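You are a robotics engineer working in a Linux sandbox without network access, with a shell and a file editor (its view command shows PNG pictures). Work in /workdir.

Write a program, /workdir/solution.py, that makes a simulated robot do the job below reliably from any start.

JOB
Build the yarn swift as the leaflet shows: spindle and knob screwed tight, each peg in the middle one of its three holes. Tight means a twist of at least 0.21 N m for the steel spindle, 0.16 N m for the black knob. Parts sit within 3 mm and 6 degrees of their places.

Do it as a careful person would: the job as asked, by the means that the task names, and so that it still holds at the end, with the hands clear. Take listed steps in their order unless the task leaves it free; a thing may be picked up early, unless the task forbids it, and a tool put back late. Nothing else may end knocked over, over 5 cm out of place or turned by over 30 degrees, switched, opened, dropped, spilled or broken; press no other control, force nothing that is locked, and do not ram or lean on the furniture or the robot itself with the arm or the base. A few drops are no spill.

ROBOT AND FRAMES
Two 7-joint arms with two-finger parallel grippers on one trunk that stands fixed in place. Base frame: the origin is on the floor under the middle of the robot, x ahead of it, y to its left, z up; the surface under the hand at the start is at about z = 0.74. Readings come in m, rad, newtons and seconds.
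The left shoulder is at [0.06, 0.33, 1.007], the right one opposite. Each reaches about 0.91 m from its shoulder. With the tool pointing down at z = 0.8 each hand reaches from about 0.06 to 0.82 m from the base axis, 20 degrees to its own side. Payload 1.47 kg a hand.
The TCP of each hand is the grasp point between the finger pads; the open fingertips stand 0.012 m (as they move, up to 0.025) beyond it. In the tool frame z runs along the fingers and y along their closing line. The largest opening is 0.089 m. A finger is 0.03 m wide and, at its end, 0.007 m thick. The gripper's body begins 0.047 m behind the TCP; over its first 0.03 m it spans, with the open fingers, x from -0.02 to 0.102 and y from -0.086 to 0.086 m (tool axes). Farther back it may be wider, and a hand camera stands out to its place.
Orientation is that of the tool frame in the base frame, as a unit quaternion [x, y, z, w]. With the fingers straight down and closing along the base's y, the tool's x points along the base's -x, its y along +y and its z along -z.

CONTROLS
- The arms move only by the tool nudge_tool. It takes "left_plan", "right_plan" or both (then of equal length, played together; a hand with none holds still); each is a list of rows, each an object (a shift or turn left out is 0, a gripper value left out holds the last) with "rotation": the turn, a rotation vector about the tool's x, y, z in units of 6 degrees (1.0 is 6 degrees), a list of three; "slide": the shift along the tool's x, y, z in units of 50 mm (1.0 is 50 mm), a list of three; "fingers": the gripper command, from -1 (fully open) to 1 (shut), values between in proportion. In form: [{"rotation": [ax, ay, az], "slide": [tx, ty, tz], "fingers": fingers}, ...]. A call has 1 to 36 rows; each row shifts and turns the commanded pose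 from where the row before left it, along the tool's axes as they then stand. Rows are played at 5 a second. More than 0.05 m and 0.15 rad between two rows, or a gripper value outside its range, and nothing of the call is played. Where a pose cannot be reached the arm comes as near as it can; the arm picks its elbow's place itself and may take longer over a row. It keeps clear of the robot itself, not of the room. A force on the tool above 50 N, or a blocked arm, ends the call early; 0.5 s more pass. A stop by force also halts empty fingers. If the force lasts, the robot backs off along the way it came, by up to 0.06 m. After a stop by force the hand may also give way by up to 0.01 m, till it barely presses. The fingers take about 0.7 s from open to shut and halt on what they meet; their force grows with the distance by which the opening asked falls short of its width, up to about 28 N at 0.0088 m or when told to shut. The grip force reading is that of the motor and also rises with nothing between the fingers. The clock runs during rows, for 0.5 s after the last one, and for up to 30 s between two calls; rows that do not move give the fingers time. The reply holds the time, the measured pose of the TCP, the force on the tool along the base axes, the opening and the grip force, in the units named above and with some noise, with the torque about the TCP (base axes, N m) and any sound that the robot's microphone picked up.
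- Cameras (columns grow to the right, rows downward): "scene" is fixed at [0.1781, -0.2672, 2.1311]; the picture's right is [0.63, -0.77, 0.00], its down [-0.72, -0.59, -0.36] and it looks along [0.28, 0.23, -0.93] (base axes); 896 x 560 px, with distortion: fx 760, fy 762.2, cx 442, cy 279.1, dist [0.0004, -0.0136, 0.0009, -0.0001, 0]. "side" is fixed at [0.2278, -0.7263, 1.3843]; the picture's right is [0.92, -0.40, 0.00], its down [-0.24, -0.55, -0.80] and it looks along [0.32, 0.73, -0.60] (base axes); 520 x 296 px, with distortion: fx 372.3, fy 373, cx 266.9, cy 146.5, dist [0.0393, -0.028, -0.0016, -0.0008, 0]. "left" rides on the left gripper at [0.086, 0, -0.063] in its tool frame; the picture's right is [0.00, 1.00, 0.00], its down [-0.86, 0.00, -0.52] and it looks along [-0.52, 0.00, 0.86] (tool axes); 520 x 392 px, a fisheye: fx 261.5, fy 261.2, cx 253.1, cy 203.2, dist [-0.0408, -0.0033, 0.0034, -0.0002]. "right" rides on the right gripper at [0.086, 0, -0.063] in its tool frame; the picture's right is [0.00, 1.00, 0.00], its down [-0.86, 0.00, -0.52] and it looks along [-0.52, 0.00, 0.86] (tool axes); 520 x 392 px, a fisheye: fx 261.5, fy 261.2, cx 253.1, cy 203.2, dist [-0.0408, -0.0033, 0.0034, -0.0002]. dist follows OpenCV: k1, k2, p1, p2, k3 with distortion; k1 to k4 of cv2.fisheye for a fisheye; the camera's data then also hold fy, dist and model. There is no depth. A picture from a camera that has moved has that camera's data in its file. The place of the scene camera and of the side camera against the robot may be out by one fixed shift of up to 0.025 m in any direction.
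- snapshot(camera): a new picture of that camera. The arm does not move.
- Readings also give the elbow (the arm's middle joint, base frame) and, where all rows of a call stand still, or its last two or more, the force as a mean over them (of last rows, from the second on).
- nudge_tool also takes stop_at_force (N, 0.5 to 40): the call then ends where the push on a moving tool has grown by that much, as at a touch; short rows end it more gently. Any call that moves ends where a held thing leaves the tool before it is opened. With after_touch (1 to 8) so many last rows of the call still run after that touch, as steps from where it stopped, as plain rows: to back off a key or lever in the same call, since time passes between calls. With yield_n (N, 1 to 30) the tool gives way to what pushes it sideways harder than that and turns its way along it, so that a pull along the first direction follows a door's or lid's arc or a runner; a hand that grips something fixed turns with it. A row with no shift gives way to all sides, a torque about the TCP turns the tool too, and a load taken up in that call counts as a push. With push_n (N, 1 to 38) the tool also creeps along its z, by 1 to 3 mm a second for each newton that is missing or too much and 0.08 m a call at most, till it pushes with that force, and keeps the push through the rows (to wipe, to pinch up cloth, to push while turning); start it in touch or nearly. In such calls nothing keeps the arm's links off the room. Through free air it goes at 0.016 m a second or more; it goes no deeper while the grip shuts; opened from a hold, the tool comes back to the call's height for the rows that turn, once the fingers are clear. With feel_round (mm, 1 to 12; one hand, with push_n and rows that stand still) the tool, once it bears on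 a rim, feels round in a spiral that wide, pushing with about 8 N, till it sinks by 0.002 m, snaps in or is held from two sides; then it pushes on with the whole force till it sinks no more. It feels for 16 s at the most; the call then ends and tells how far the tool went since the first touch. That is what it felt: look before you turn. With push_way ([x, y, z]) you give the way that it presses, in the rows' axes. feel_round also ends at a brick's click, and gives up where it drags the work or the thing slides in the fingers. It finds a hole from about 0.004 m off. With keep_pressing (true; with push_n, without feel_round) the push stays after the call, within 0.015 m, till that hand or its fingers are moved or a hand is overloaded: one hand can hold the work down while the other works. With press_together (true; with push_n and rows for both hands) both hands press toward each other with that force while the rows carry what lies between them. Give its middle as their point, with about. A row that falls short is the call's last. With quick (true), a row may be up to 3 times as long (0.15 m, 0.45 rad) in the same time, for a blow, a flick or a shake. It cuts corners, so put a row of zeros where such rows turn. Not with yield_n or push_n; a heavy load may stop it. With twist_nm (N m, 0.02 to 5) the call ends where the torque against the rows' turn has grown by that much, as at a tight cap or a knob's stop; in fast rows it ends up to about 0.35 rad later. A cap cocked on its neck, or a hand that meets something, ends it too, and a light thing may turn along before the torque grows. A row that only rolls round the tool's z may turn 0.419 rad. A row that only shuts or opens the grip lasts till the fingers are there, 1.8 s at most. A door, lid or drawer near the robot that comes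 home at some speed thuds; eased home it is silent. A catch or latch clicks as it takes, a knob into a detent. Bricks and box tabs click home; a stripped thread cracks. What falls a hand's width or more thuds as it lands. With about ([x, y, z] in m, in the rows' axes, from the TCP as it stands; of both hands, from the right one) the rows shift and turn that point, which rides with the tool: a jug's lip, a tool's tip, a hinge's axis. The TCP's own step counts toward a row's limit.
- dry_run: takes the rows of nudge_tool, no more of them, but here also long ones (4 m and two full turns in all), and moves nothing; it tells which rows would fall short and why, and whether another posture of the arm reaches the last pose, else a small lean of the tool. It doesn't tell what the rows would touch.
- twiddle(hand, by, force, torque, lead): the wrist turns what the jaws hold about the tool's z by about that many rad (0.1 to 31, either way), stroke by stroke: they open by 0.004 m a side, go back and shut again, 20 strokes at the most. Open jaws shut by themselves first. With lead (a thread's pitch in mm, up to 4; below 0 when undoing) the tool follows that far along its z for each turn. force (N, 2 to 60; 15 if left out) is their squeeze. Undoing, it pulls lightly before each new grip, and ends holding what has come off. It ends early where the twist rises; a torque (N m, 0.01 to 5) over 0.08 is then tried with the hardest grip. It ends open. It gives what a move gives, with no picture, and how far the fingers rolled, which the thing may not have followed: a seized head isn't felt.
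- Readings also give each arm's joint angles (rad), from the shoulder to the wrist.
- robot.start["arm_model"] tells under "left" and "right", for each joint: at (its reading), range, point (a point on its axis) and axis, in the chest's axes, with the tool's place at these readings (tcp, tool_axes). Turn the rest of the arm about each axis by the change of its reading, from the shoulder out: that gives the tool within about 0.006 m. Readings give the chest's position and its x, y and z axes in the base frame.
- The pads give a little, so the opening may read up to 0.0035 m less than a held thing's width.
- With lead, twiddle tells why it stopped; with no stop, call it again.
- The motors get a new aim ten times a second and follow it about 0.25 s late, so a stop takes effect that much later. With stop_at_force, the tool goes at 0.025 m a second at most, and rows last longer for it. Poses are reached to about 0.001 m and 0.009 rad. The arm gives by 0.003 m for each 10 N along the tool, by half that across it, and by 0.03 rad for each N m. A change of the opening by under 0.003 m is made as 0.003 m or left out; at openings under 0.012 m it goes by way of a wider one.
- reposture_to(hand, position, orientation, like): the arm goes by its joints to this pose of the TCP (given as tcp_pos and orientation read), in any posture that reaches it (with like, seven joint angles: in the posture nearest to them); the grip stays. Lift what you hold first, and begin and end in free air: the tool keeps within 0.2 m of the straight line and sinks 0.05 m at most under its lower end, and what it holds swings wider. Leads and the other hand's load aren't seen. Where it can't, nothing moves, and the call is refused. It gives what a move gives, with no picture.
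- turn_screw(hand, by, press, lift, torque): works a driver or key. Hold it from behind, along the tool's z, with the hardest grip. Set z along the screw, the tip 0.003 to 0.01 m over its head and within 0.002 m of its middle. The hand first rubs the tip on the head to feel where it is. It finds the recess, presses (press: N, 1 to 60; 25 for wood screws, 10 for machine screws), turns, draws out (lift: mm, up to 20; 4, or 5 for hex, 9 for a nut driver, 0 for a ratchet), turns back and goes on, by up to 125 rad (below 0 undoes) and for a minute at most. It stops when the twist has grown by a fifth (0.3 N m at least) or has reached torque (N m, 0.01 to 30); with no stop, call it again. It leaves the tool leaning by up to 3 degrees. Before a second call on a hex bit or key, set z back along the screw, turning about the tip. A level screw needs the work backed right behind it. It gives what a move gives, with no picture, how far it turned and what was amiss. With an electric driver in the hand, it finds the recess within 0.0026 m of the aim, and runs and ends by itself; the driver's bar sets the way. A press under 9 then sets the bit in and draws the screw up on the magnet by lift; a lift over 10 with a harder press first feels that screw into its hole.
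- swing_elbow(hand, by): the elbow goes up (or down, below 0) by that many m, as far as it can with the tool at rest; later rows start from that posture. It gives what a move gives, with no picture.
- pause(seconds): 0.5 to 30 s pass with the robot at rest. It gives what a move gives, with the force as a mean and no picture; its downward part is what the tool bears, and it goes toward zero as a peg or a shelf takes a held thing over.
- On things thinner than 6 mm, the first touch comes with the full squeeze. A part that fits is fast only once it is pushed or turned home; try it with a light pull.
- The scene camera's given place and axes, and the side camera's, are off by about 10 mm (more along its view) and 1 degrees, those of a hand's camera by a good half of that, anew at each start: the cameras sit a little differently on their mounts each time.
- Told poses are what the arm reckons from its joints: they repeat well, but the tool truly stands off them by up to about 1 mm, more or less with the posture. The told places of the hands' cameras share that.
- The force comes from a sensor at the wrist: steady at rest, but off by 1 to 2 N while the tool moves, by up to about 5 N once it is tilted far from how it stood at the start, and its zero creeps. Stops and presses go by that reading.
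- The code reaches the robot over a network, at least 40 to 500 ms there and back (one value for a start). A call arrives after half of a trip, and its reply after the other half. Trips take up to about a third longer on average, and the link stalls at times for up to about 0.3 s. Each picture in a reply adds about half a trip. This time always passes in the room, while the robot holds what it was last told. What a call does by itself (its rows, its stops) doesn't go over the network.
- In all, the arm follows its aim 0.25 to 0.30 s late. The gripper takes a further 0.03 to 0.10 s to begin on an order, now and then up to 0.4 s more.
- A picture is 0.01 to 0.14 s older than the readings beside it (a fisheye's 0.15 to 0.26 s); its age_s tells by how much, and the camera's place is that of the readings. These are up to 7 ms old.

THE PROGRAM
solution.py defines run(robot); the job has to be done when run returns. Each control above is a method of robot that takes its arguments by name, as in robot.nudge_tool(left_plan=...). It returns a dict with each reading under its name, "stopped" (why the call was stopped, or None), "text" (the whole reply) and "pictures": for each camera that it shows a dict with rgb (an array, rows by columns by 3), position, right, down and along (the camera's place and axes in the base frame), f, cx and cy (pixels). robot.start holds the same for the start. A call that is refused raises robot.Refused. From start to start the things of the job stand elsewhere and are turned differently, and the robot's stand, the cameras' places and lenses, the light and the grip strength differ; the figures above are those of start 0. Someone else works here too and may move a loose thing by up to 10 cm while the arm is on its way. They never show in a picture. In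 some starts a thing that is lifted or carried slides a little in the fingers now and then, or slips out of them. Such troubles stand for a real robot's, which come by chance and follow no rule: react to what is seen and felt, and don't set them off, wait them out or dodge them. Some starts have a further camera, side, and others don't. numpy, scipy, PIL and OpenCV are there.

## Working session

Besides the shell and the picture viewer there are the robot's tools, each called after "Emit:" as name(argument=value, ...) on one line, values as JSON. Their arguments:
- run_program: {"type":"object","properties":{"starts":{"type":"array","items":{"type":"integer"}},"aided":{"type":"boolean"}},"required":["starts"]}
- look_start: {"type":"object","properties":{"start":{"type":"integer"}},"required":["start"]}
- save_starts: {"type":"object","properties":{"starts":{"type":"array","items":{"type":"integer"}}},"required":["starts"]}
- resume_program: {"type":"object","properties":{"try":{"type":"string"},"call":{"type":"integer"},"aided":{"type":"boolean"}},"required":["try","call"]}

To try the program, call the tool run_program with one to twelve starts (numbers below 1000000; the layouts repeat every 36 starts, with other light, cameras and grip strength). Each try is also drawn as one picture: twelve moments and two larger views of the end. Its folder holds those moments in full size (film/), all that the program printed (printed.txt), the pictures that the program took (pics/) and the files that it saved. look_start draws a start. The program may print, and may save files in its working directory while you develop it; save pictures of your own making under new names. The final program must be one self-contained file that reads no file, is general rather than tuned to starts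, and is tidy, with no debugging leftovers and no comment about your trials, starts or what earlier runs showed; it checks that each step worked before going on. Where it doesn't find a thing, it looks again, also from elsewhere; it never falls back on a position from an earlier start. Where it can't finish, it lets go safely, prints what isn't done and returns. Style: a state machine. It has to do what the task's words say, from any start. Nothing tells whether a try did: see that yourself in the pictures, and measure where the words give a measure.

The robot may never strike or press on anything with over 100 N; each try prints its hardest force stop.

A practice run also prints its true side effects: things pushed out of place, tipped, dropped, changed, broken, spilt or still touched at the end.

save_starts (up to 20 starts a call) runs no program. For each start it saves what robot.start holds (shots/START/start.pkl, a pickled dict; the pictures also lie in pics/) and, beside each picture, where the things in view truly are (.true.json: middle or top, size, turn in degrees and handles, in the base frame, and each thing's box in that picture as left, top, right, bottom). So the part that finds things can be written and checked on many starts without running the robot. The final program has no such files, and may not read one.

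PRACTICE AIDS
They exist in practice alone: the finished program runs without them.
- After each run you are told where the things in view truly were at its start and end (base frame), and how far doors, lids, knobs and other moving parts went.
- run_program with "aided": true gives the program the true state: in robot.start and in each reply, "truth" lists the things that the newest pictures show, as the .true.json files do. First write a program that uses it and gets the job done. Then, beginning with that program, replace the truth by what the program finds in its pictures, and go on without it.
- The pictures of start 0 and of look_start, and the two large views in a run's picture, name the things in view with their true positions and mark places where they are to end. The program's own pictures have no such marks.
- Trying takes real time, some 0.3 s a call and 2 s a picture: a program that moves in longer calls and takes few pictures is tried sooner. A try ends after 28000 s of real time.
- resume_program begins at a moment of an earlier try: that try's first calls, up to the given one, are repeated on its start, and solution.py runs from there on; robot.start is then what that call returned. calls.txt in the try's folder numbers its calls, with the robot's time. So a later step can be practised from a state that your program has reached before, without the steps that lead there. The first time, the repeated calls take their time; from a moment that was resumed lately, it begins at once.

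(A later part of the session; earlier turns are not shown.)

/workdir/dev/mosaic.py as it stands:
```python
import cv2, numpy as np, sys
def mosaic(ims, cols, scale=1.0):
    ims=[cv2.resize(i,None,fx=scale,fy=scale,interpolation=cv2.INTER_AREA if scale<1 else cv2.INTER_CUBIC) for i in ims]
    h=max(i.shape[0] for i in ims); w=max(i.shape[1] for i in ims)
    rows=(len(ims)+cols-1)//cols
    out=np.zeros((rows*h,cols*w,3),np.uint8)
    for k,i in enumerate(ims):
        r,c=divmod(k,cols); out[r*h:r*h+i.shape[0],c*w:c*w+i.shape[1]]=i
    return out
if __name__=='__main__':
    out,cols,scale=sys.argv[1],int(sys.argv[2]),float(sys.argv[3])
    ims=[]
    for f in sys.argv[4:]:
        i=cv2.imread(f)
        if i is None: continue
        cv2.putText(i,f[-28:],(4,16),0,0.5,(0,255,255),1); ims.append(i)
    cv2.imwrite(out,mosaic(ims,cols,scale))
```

View /workdir/tmp/m.png

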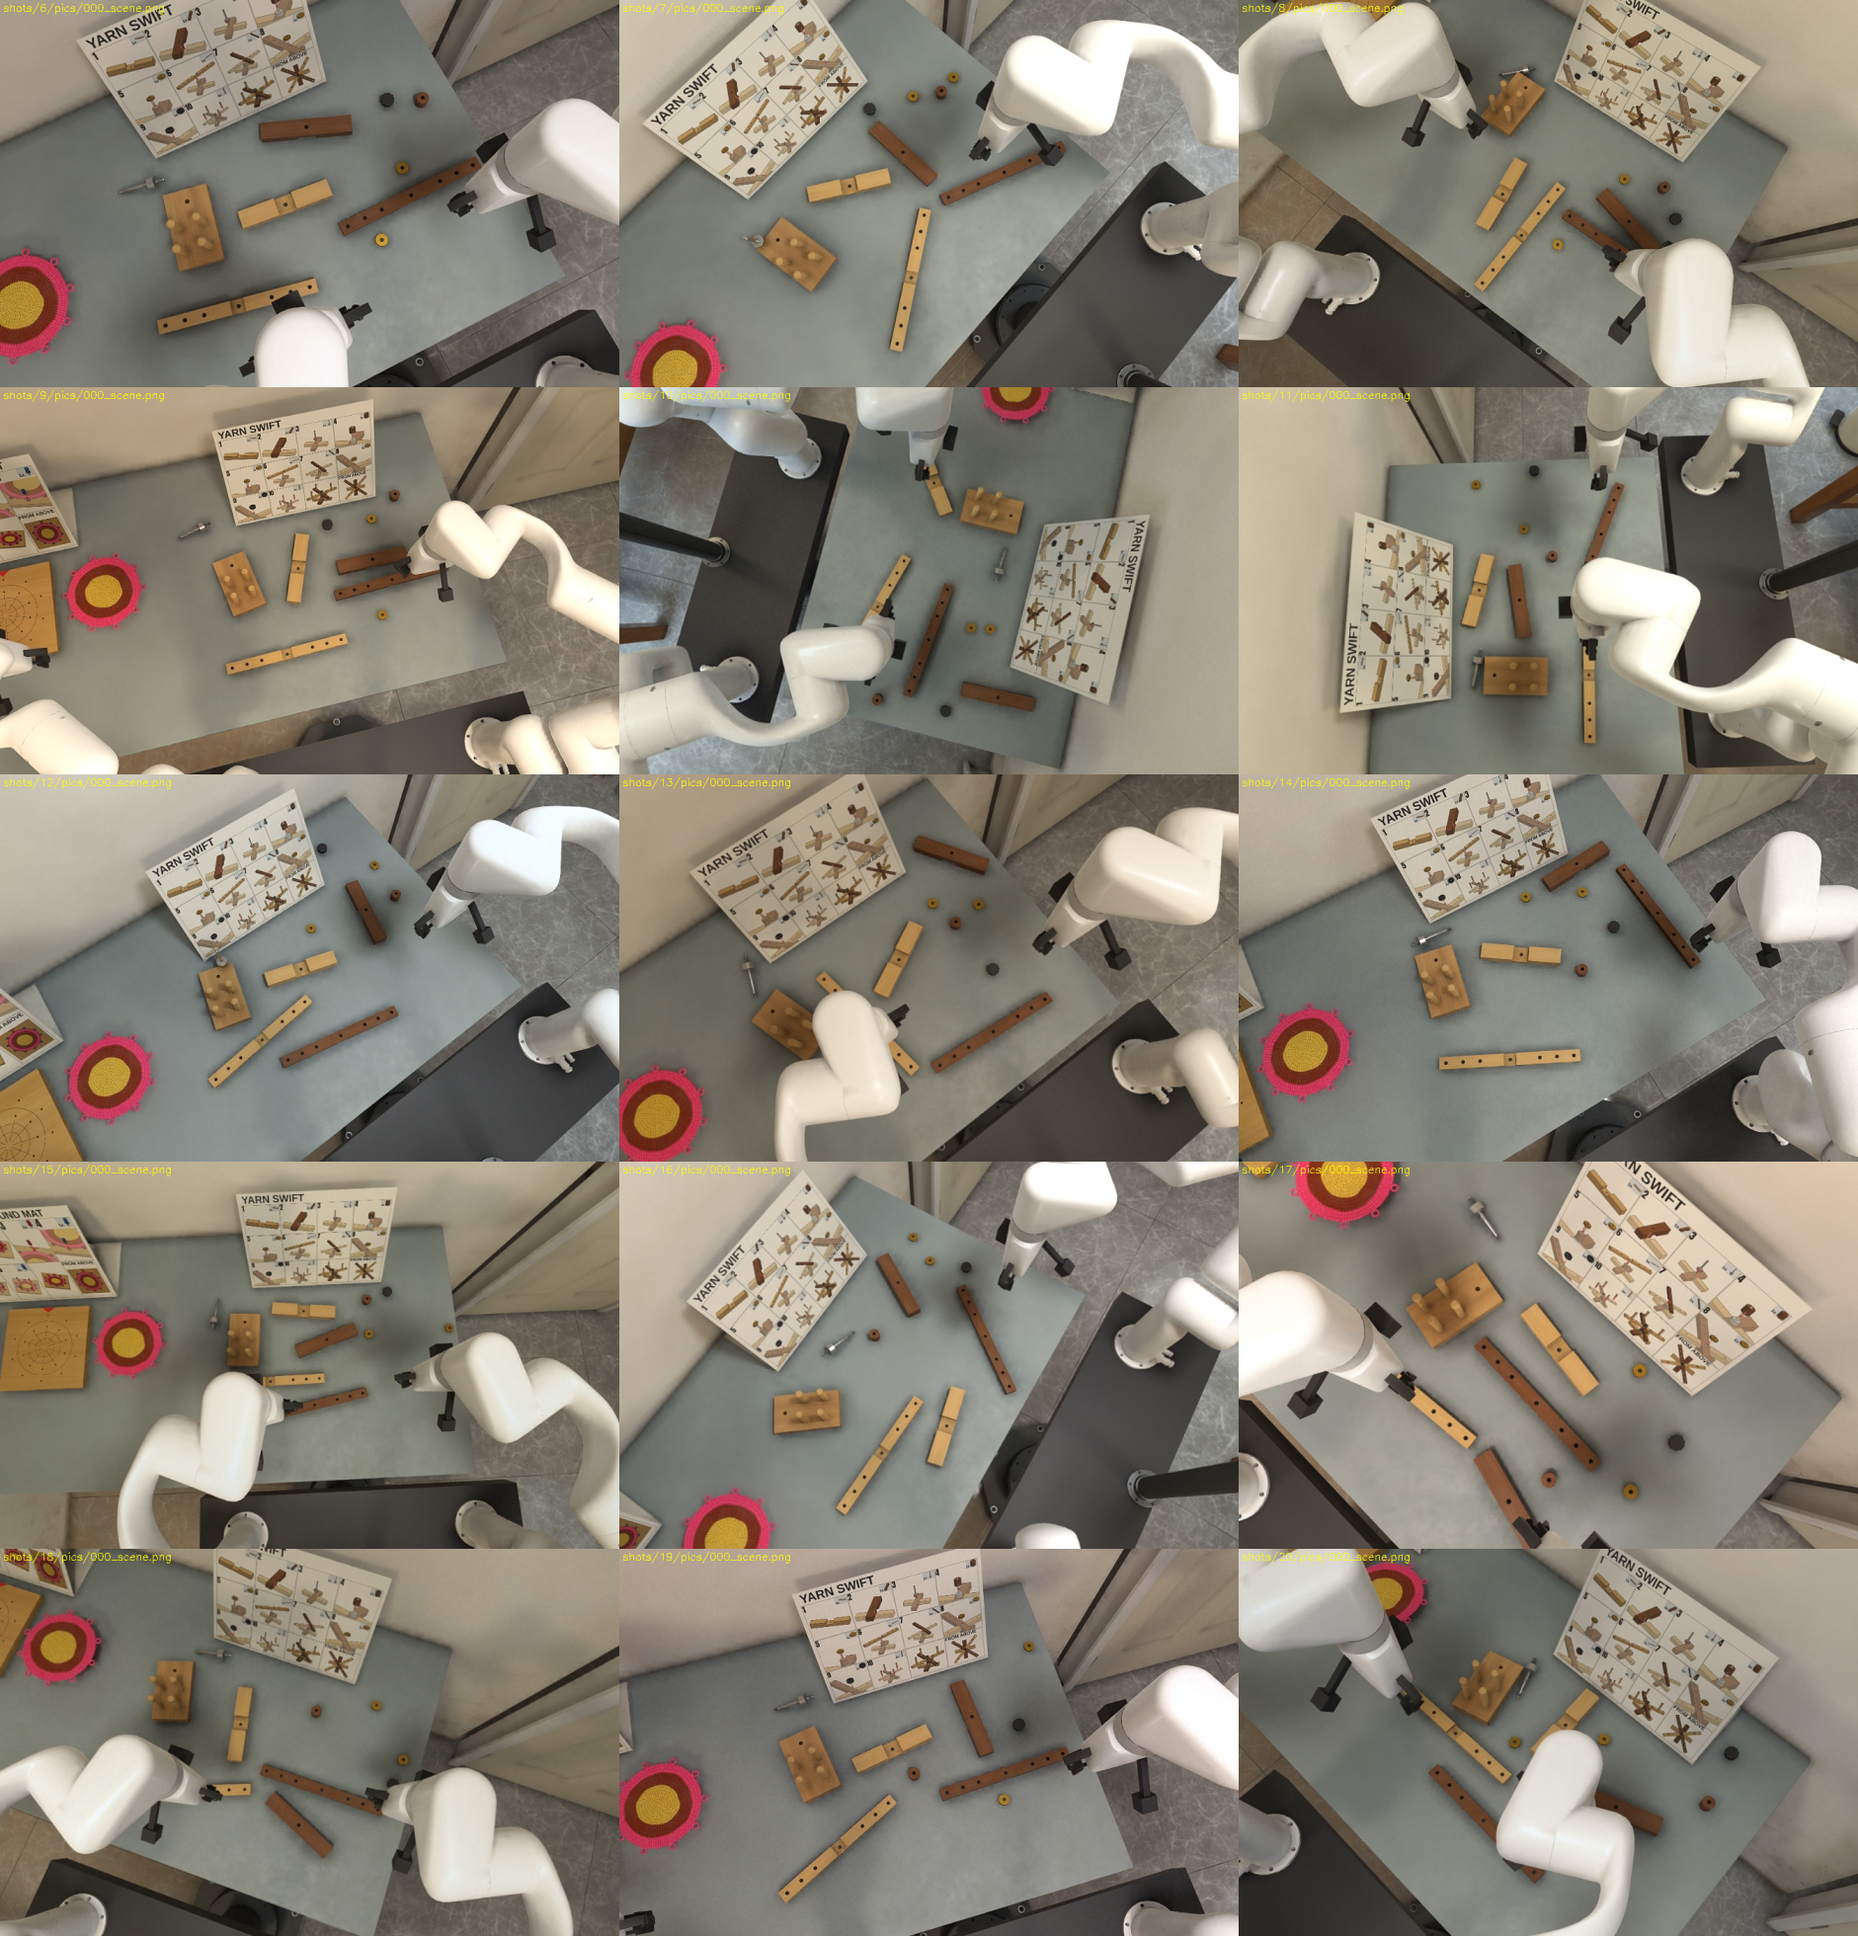

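View /workdir/tmp/m2.png

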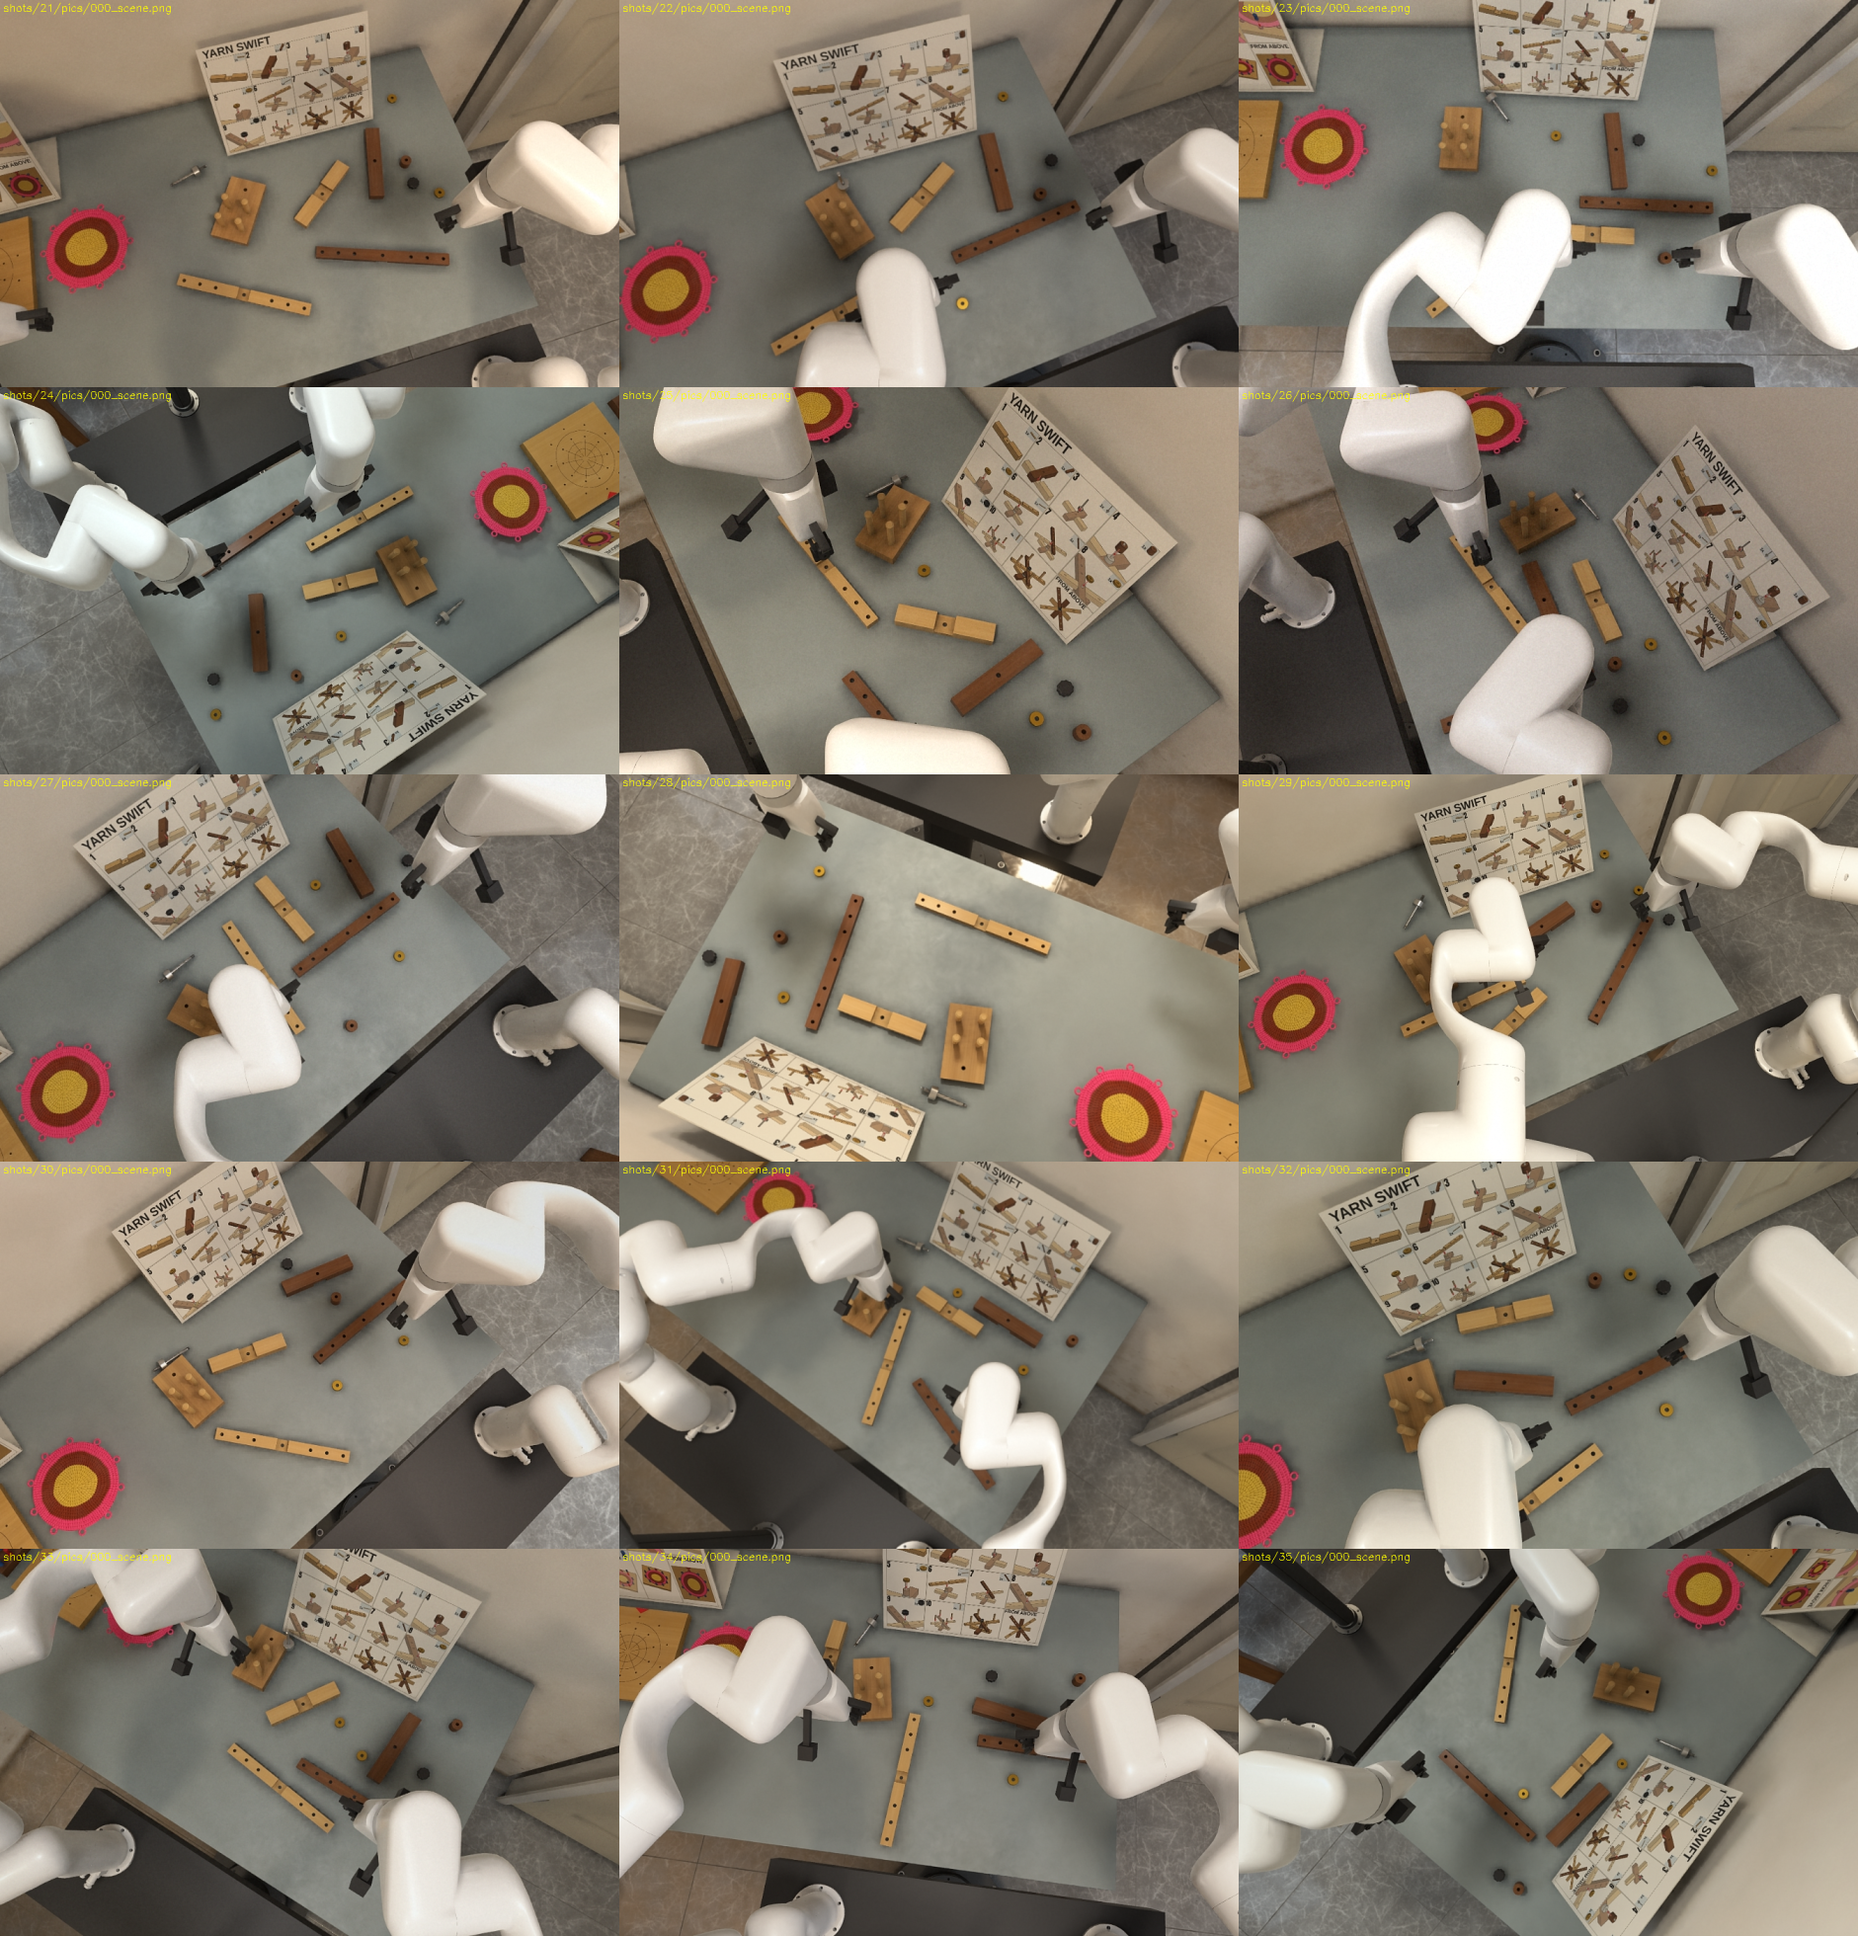

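```bash
cd /workdir; cat > dev/crop.py <<'E'
import sys,json,cv2,os; sys.path.insert(0,'/workdir/dev')
from mosaic import mosaic
name=sys.argv[1]; ims=[]
for s in map(int,sys.argv[2:]):
    for c in ['scene','side','left','right']:
        f=f'/workdir/shots/{s}/pics/000_{c}'
        if not os.path.exists(f+'.png'): continue
        im=cv2.imread(f+'.png')
        b=[t for t in json.load(open(f+'.true.json'))['things'] if t['name']==name and 'box' in t]
        import numpy as np
        if not b: ims.append(np.zeros((400,400,3),np.uint8)); continue
        b=b[0]['box']; cx,cy=(b[0]+b[2])/2,(b[1]+b[3])/2
        p=cv2.getRectSubPix(im,(80,80),(cx,cy)); p=cv2.resize(p,None,fx=5,fy=5,interpolation=cv2.INTER_CUBIC)
        cv2.putText(p,f'{s} {c}',(4,16),0,0.5,(0,255,255),1); ims.append(p)
cv2.imwrite('/workdir/tmp/m.png',mosaic(ims,4))
E
python3 dev/crop.py "steel spindle" 7 12 22 33; cp tmp/m.png tmp/m2.png;  python3 dev/crop.py "steel spindle" 3 2 25 11
```

```text
(no output)
```

View /workdir/tmp/m2.png

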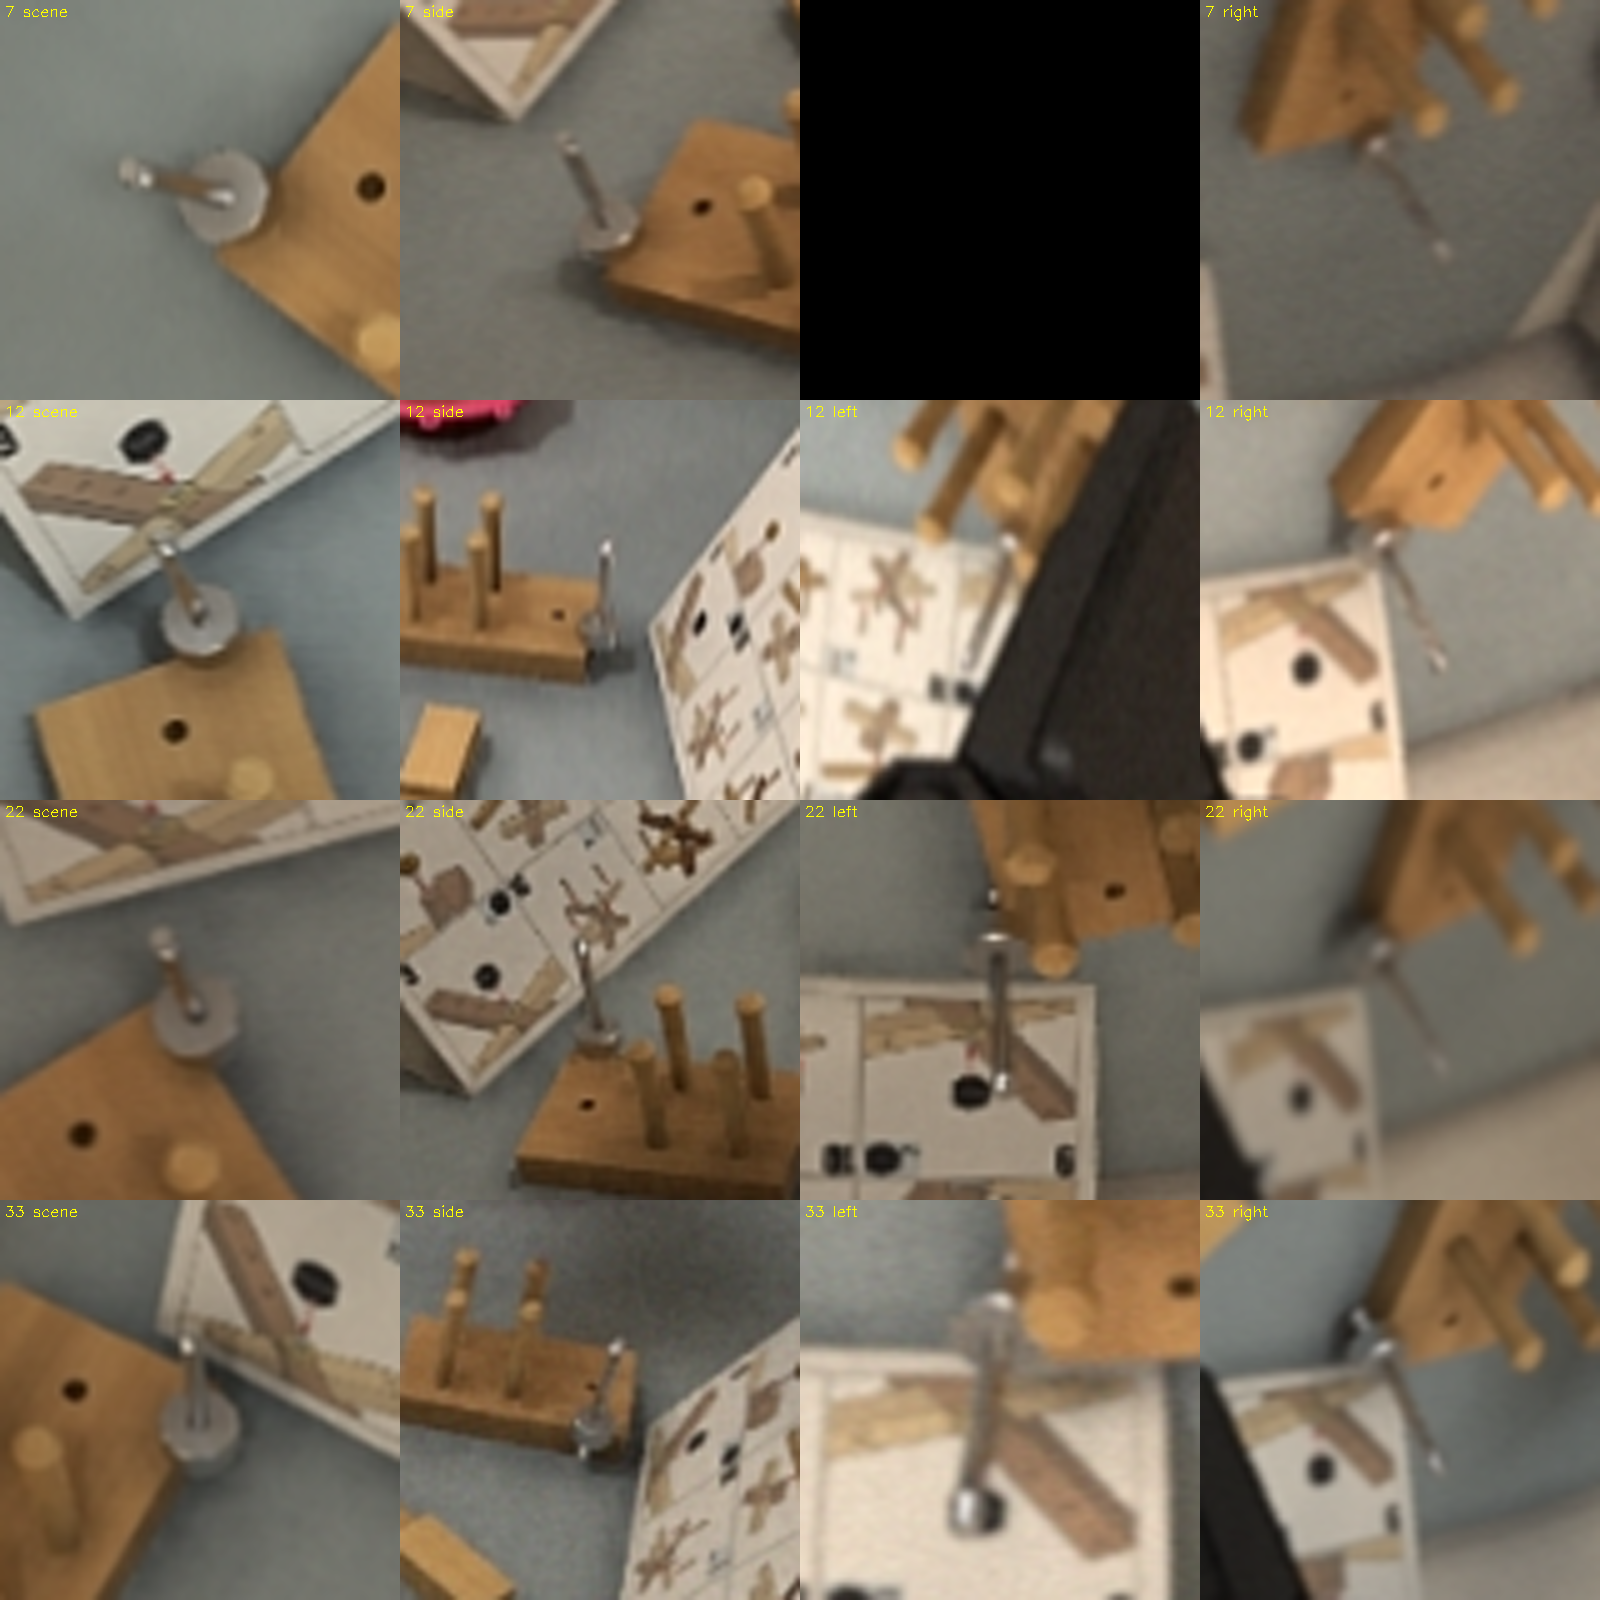

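View /workdir/tmp/m.png

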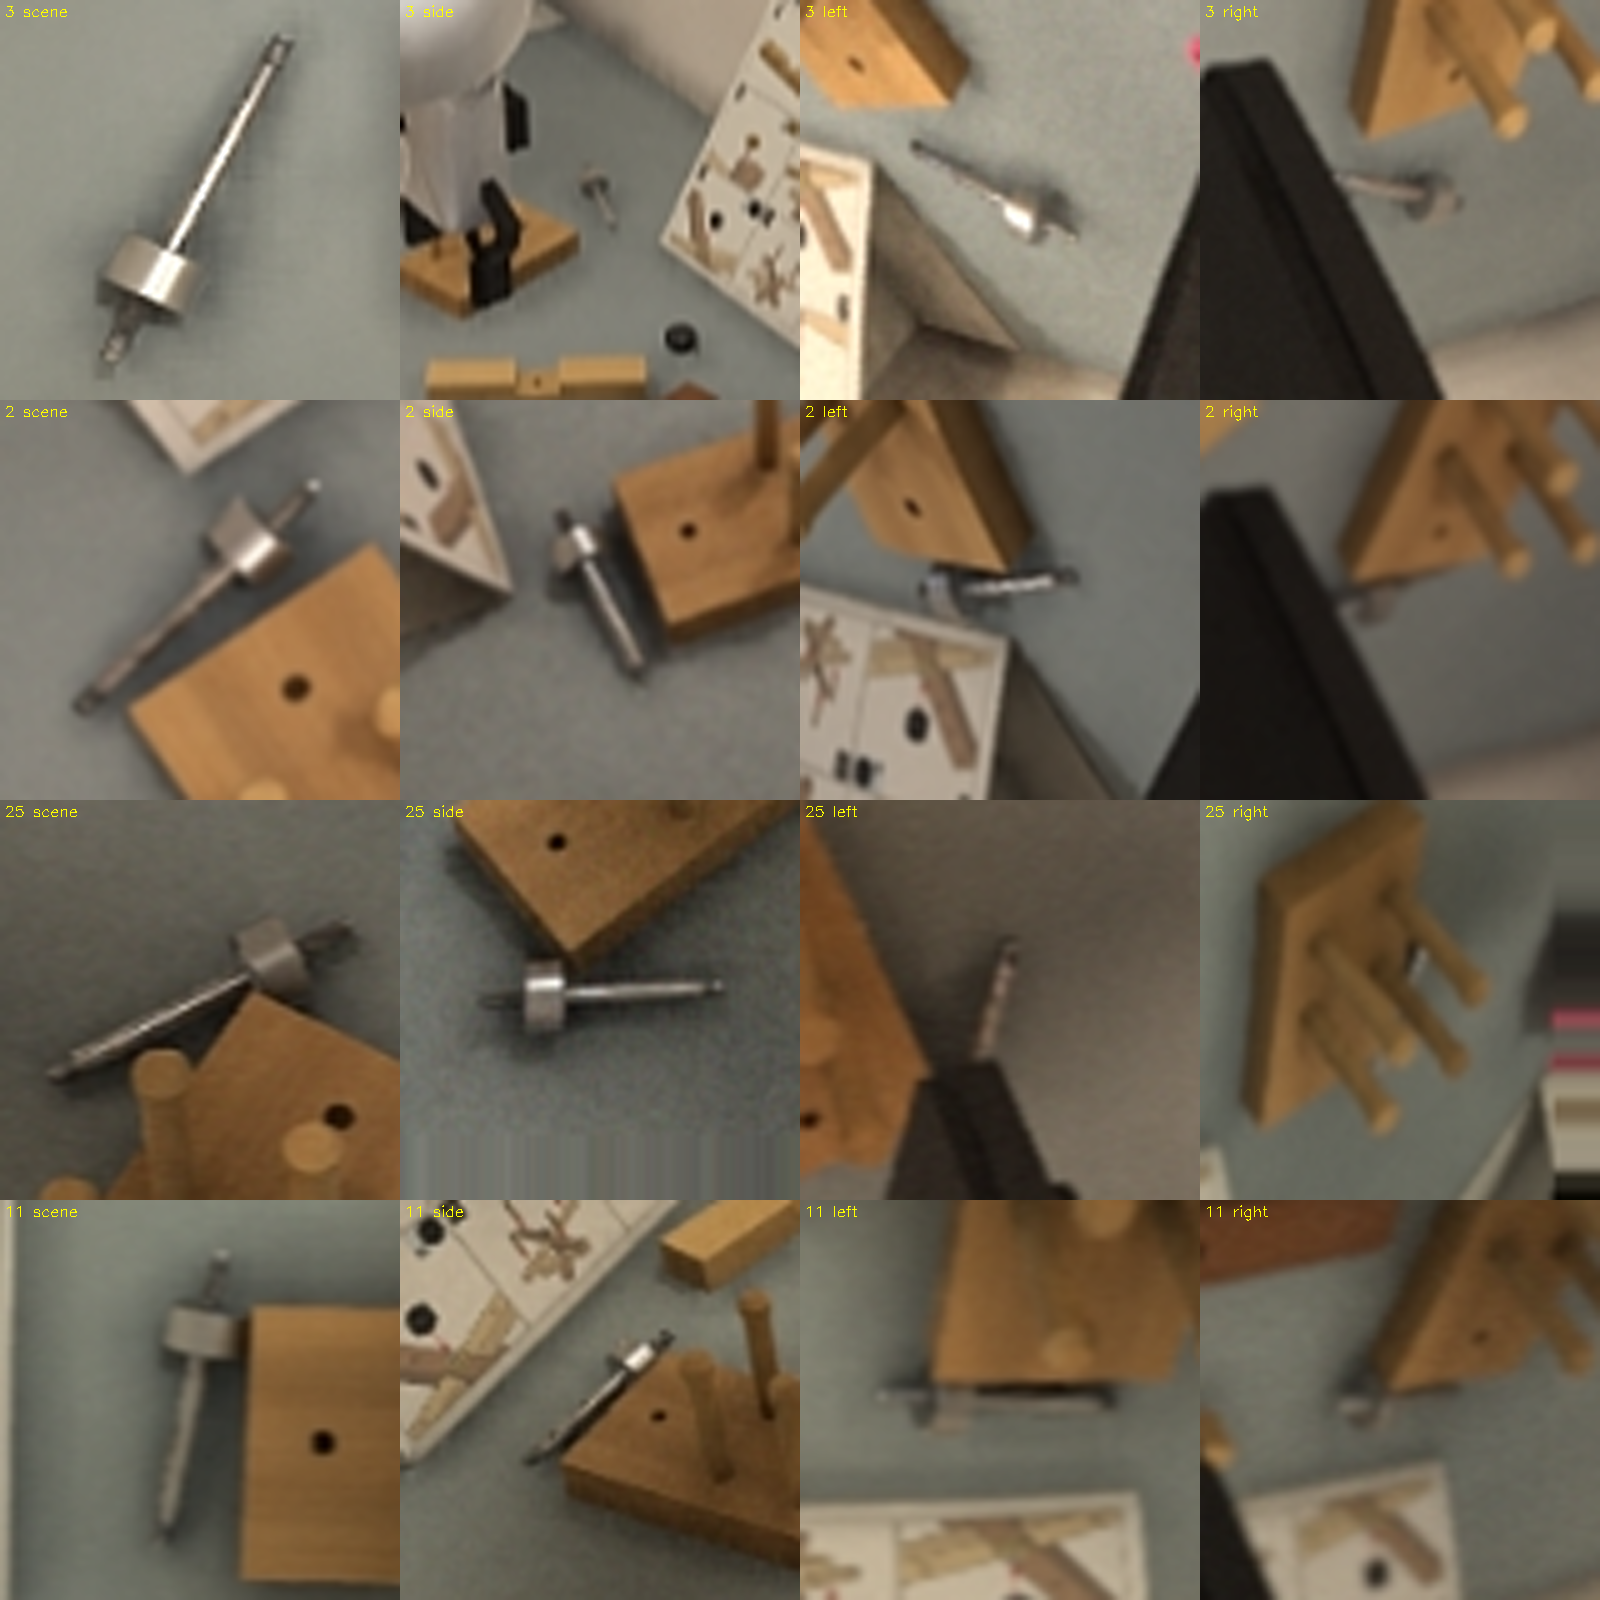

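```bash
cd /workdir; cat > dev/explib.py <<'E'
import time, pickle, numpy as np
from scipy.spatial.transform import Rotation as Rot
def Rdown(yaw, pitch=0.0):
    """tool down; camera looks along heading yaw (deg); pitch tips the fingers towards the heading"""
    return Rot.from_euler('z',yaw,degrees=True).as_matrix()@Rot.from_euler('y',-pitch,degrees=True).as_matrix()@np.diag([-1.,1,-1])
class X:
    def __init__(s,robot):
        s.r=robot; s.last=robot.start; s.log=[]
    def pose(s,h):
        return np.array(s.last[h+'_tcp_pos']),Rot.from_quat(s.last[h+'_orientation']).as_matrix()
    def call(s,name,show=False,**k):
        t=time.time(); r=getattr(s.r,name)(**k)
        if 'left_tcp_pos' in r: s.last=r
        print(name,'real %.2f'%(time.time()-t),'t',r.get('time_s'),'pics',list(r.get('pictures',{})),'stopped',r.get('stopped'))
        if show: print(r['text'])
        return r
    def rows(s,h,p1,R1,step=0.04,rstep=0.12,fingers=None):
        p0,R0=s.pose(h); p1=np.array(p1,float)
        rv=Rot.from_matrix(R0.T@R1).as_rotvec()
        n=max(1,int(np.ceil(max(np.linalg.norm(p1-p0)/step,np.linalg.norm(rv)/rstep))))
        out=[]
        for i in range(n):
            R=R0@Rot.from_rotvec(rv*i/n).as_matrix()
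            row={'rotation':list(map(float,rv/n/np.radians(6))),'slide':list(map(float,R.T@(p1-p0)/n/0.05))}
            if fingers is not None: row['fingers']=fingers
            out.append(row)
        return out
    def go(s,h,p1,R1=None,step=0.04,fingers=None,show=False,**k):
        if R1 is None: R1=s.pose(h)[1]
        rows=s.rows(h,p1,R1,step,fingers=fingers)
        while rows:
            r=s.call('nudge_tool',show,**{h+'_plan':rows[:36]},**k); rows=rows[36:]
            if r['stopped']: break
        p,R=s.pose(h); print('   err mm',((p-p1)*1000).round(1),'deg',np.degrees(Rot.from_matrix(R@R1.T).as_rotvec()).round(2),'F',r[h+'_contact_force'],'M',r[h+'_moment'],'w',r[h+'_gripper_width'],'q',r[h+'_joint angles'])
        return r
    def snap(s,c,tag=''):
        r=s.call('snapshot',camera=c); s.log.append((tag,c,{k:v for k,v in r.items()})); return r
    def save(s): pickle.dump(s.log,open('log.pkl','wb'))
E
cat dev/explib.py > solution.py; cat >> solution.py <<'E'
def run(robot):
    x=X(robot)
    print([a for a in dir(robot) if not a.startswith('_')])
    r=x.go('right',[0.55,-0.1,1.0],Rdown(0),show=True)
    print(r.keys())
    r=x.snap('right'); print(r.keys()); print(r['text'])
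    r=x.call('dry_run',True,right_plan=x.rows('right',[1.2,0,0.9],Rdown(0),step=0.2))
    print(r.keys())
    r=x.call('pause',True,seconds=0.5)
    q=Rot.from_matrix(Rdown(0,30)).as_quat().tolist()
    for y in (-0.14,-0.04,0.06):
        r=x.call('reposture_to',y<-0.1,hand='right',position=[0.74,y,0.99],orientation=q,like=x.last['right_joint angles'])
        x.call('pause',seconds=0.5)
        x.snap('right','leaf')
    q=Rot.from_matrix(Rdown(0,15)).as_quat().tolist()
    for y in (0.06,-0.04,-0.14):
        r=x.call('reposture_to',hand='right',position=[0.76,y,0.90],orientation=q,like=x.last['right_joint angles'])
        x.call('pause',seconds=0.5)
        x.snap('right','leaf')
    x.go('right',[0.55,-0.2,1.0],Rdown(0))
    for f in (0.,0.5,1.0):
        r=x.call('nudge_tool',True,right_plan=[{'fingers':f}])
        x.snap('right','fing')
    x.save()
E
```

```text
(no output)
```

Emit:
run_program(starts=[3], aided=true)

```text
start 3: the program crashed; ended at 10 s after 14 calls; force stops 0; side effects: none; picture: runs/003_start3/film.png
truly, at the start (base frame, m): beech foot middle [0.607, 0.022, 0.753], turned 148.0 degrees; walnut foot middle [0.621, -0.109, 0.753], turned 14.0 degrees; beech arm middle [0.423, 0.133, 0.749], turned -83.0 degrees; walnut arm middle [0.56, -0.288, 0.749], turned 174.0 degrees; wooden spacer middle [0.733, -0.193, 0.753], turned 168.0 degrees; brass bearing ring middle [0.671, -0.389, 0.744], turned 9.0 degrees; brass bearing ring middle [0.383, -0.108, 0.744], turned -80.0 degrees; wooden peg middle [0.621, 0.239, 0.798], turned 104.0 degrees; wooden peg middle [0.633, 0.191, 0.798], turned 104.0 degrees; wooden peg middle [0.67, 0.251, 0.798], turned 104.0 degrees; wooden peg middle [0.682, 0.202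, 0.798], turned 104.0 degrees; steel spindle middle [0.833, 0.262, 0.751], turned -58.0 degrees; black knob middle [0.758, 0.006, 0.75], turned -108.0 degrees; starched round mat middle [0.675, 0.57, 0.788], turned -79.0 degrees; drying stand middle [0.675, 0.57, 0.763], turned 90.0 degrees
truly, at the end (base frame, m): beech foot middle [0.607, 0.022, 0.753], turned 148.0 degrees; walnut foot middle [0.621, -0.109, 0.753], turned 14.0 degrees; beech arm middle [0.423, 0.133, 0.749], turned -83.0 degrees; walnut arm middle [0.56, -0.288, 0.749], turned 174.0 degrees; wooden spacer middle [0.733, -0.193, 0.753], turned 168.0 degrees; brass bearing ring middle [0.671, -0.389, 0.744], turned 9.0 degrees; brass bearing ring middle [0.383, -0.108, 0.744], turned -80.0 degrees; wooden peg middle [0.621, 0.239, 0.798], turned 104.0 degrees; wooden peg middle [0.633, 0.191, 0.798], turned 104.0 degrees; wooden peg middle [0.67, 0.251, 0.798], turned 104.0 degrees; wooden peg middle [0.682, 0.202, 0.798], turned 104.0 degrees; steel spindle middle [0.833, 0.262, 0.751], turned -58.0 degrees; black knob middle [0.758, 0.006, 0.75], turned -108.0 degrees; leaflet middle [0.944, -0.042, 0.873], turned -89.0 degrees; peg block middle [0.676, 0.227, 0.753], turned -76.0 degrees; starched round mat middle [0.675, 0.57, 0.788], turned -79.0 degrees
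gles: [-0.665, 0.138, -0.063, 1.792, 0.009, 1.211, 2.412]
left_elbow: [0.1311, 0.3891, 1.2902]
right_tcp_pos: [0.5499, -0.1002, 0.9996]
right_orientation: [0.0, 1.0, -0.001, -0.001]
right_contact_force: [0.2, 0.1, 0.3]
right_mean force: [0.18, 0.16, 0.3]
right_moment: [-0.02, 0.02, 0.0]
right_gripper_width: 0.0888
right_grip_force: 0.0
right_joint angles: [1.335, 0.408, -1.086, 1.655, 0.372, 1.309, -2.957]
right_elbow: [0.1369, -0.206, 1.266]
chest position: [0.0001, -0.0001, 1.007]
chest axes: [[1.0, 0.0, 0.0], [0.0, 1.0, 0.0], [0.0, 0.0, 1.0]]
reposture_to real 1.14 t 4.2 pics [] stopped None
time_s: 4.2
left_tcp_pos: [0.447, 0.6715, 0.9953]
left_orientation: [0.0, 1.0, 0.0, 0.0]
left_contact_force: [0.1, 0.0, 0.1]
left_moment: [-0.01, 0.02, 0.0]
left_gripper_width: 0.0888
left_grip_force: 0.0
left_joint angles: [-0.665, 0.138, -0.063, 1.792, 0.009, 1.211, 2.412]
left_elbow: [0.1311, 0.3891, 1.2902]
right_tcp_pos: [0.74, -0.1396, 0.99]
right_orientation: [-0.001, 0.967, -0.001, 0.256]
right_contact_force: [-0.4, 0.4, 0.6]
right_moment: [-0.08, -0.03, -0.05]
right_gripper_width: 0.0888
right_grip_force: 0.1
right_joint angles: [0.599, 0.494, -0.365, 1.541, 0.021, 0.639, -2.838]
right_elbow: [0.2209, -0.243, 1.242]
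chest position: [0.0001, -0.0001, 1.007]
chest axes: [[1.0, 0.0, 0.0], [0.0, 1.0, 0.0], [0.0, 0.0, 1.0]]
pause real 0.62 t 5.3 pics [] stopped None
snapshot real 0.69 t None pics ['right'] stopped None
reposture_to real 0.72 t 6.4 pics [] stopped None
pause real 0.64 t 7.5 pics [] stopped None
snapshot real 0.49 t None pics ['right'] stopped None
reposture_to real 0.92 t 8.9 pics [] stopped None
pause real 0.64 t 9.9 pics [] stopped None
snapshot real 0.49 t None pics ['right'] stopped None
Traceback (most recent call last):
  File "solution.py", line 55, in run
    r=x.call('reposture_to',hand='right',position=[0.76,y,0.90],orientation=q,like=x.last['right_joint angles'])
  File "solution.py", line 12, in call
    t=time.time(); r=getattr(s.r,name)(**k)
                     ~~~~~~~~~~~~~~~~~^^^^^
Refused: it found no way there; nothing moved
```

```bash
cd /workdir; ls -R runs/003_start3; grep -v -E "^(left_|chest|right_elbow)" runs/003_start3/printed.txt | head -80; cat runs/003_start3/calls.txt
```

```text
runs/003_start3:
calls.txt
film
film.png
pics
printed.txt
solution.py

runs/003_start3/film:
00_0s.png
01_0s.png
02_0s.png
03_5s.png
04_5s.png
05_5s.png
06_5s.png
07_5s.png
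08_5s.png
09_10s.png
10_10s.png
11_10s.png

runs/003_start3/pics:
000_left.json
000_left.png
000_right.json
000_right.png
000_scene.json
000_scene.png
000_side.json
000_side.png
002_right.json
002_right.png
008_right.json
008_right.png
011_right.json
011_right.png
014_right.json
014_right.png
['Refused', 'start']
nudge_tool real 0.94 t 1.4 pics [] stopped None
time_s: 1.4
right_tcp_pos: [0.55, -0.1012, 1.0008]
right_orientation: [0.0, 1.0, -0.002, -0.002]
right_contact_force: [0.3, -0.5, 0.4]
right_moment: [0.05, 0.03, 0.0]
right_gripper_width: 0.0888
right_grip_force: 0.1
right_joint angles: [1.335, 0.41, -1.087, 1.649, 0.37, 1.314, -2.957]
right joints allow a turn about the tool's z of: [6.283, -0.175]
   err mm [ 0.  -1.2  0.8] deg [-0.23  0.23  0.  ] F [0.3, -0.5, 0.4] M [0.05, 0.03, 0.0] w 0.0888 q [1.335, 0.41, -1.087, 1.649, 0.37, 1.314, -2.957]
dict_keys(['stopped', 'text', 'time_s', 'left_tcp_pos', 'left_orientation', 'left_contact_force', 'left_moment', 'left_gripper_width', 'left_grip_force', 'left_joint angles', 'left_elbow', 'right_tcp_pos', 'right_orientation', 'right_contact_force', 'right_moment', 'right_gripper_width', 'right_grip_force', 'right_joint angles', 'right_elbow', "right joints allow a turn about the tool's z of", 'chest position', 'chest axes', 'truth', 'pictures'])
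snapshot real 0.52 t None pics ['right'] stopped None
dict_keys(['stopped', 'text', 'taken', 'truth', 'pictures'])
taken
dry_run real 0.25 t None pics [] stopped None
right hand would fall short: row 1, 2, 3, 4 (row 1: the arm is stretched; short by 0.014 m and 0.0 rad; no clear posture reaches the last pose from here)
dict_keys(['stopped', 'text', 'right hand would fall short', 'truth', 'pictures'])
pause real 0.67 t 2.6 pics [] stopped None
time_s: 2.6
right_tcp_pos: [0.5499, -0.1002, 0.9996]
right_orientation: [0.0, 1.0, -0.001, -0.001]
right_contact_force: [0.2, 0.1, 0.3]
right_mean force: [0.18, 0.16, 0.3]
right_moment: [-0.02, 0.02, 0.0]
right_gripper_width: 0.0888
right_grip_force: 0.0
right_joint angles: [1.335, 0.408, -1.086, 1.655, 0.372, 1.309, -2.957]
reposture_to real 1.14 t 4.2 pics [] stopped None
time_s: 4.2
right_tcp_pos: [0.74, -0.1396, 0.99]
right_orientation: [-0.001, 0.967, -0.001, 0.256]
right_contact_force: [-0.4, 0.4, 0.6]
right_moment: [-0.08, -0.03, -0.05]
right_gripper_width: 0.0888
right_grip_force: 0.1
right_joint angles: [0.599, 0.494, -0.365, 1.541, 0.021, 0.639, -2.838]
pause real 0.62 t 5.3 pics [] stopped None
snapshot real 0.69 t None pics ['right'] stopped None
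reposture_to real 0.72 t 6.4 pics [] stopped None
pause real 0.64 t 7.5 pics [] stopped None
snapshot real 0.49 t None pics ['right'] stopped None
reposture_to real 0.92 t 8.9 pics [] stopped None
pause real 0.64 t 9.9 pics [] stopped None
snapshot real 0.49 t None pics ['right'] stopped None
Traceback (most recent call last):
  File "solution.py", line 55, in run
    r=x.call('reposture_to',hand='right',position=[0.76,y,0.90],orientation=q,like=x.last['right_joint angles'])
  File "solution.py", line 12, in call
    t=time.time(); r=getattr(s.r,name)(**k)
                     ~~~~~~~~~~~~~~~~~^^^^^
Refused: it found no way there; nothing moved
1 1.4 s nudge_tool
2 1.5 s snapshot
3 1.6 s dry_run
4 2.6 s pause
5 4.2 s reposture_to
6 5.3 s pause
7 5.3 s snapshot
8 6.4 s reposture_to
9 7.5 s pause
10 7.5 s snapshot
11 8.9 s reposture_to
12 9.9 s pause
13 10.0 s snapshot
```

```bash
cd /workdir; python3 dev/mosaic.py tmp/m.png 2 1.8 runs/003_start3/pics/0{02,08,11,14}_right.png; ls runs/003_start3/pics; cat runs/003_start3/pics/008_right.json
```

```text
000_left.json
000_left.png
000_right.json
000_right.png
000_scene.json
000_scene.png
000_side.json
000_side.png
002_right.json
002_right.png
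008_right.json
008_right.png
011_right.json
011_right.png
014_right.json
014_right.png
{"position": [0.6336, -0.1397, 1.0028], "right": [-0.0008, 1.0, -0.0027], "down": [0.4852, 0.0027, 0.8745], "along": [0.8745, -0.0005, -0.4852], "f": 261.5, "cx": 253.1, "cy": 203.2, "fy": 261.2, "dist": [-0.0408, -0.0033, 0.0034, -0.0002], "model": "fisheye", "age_s": 0.193}
```

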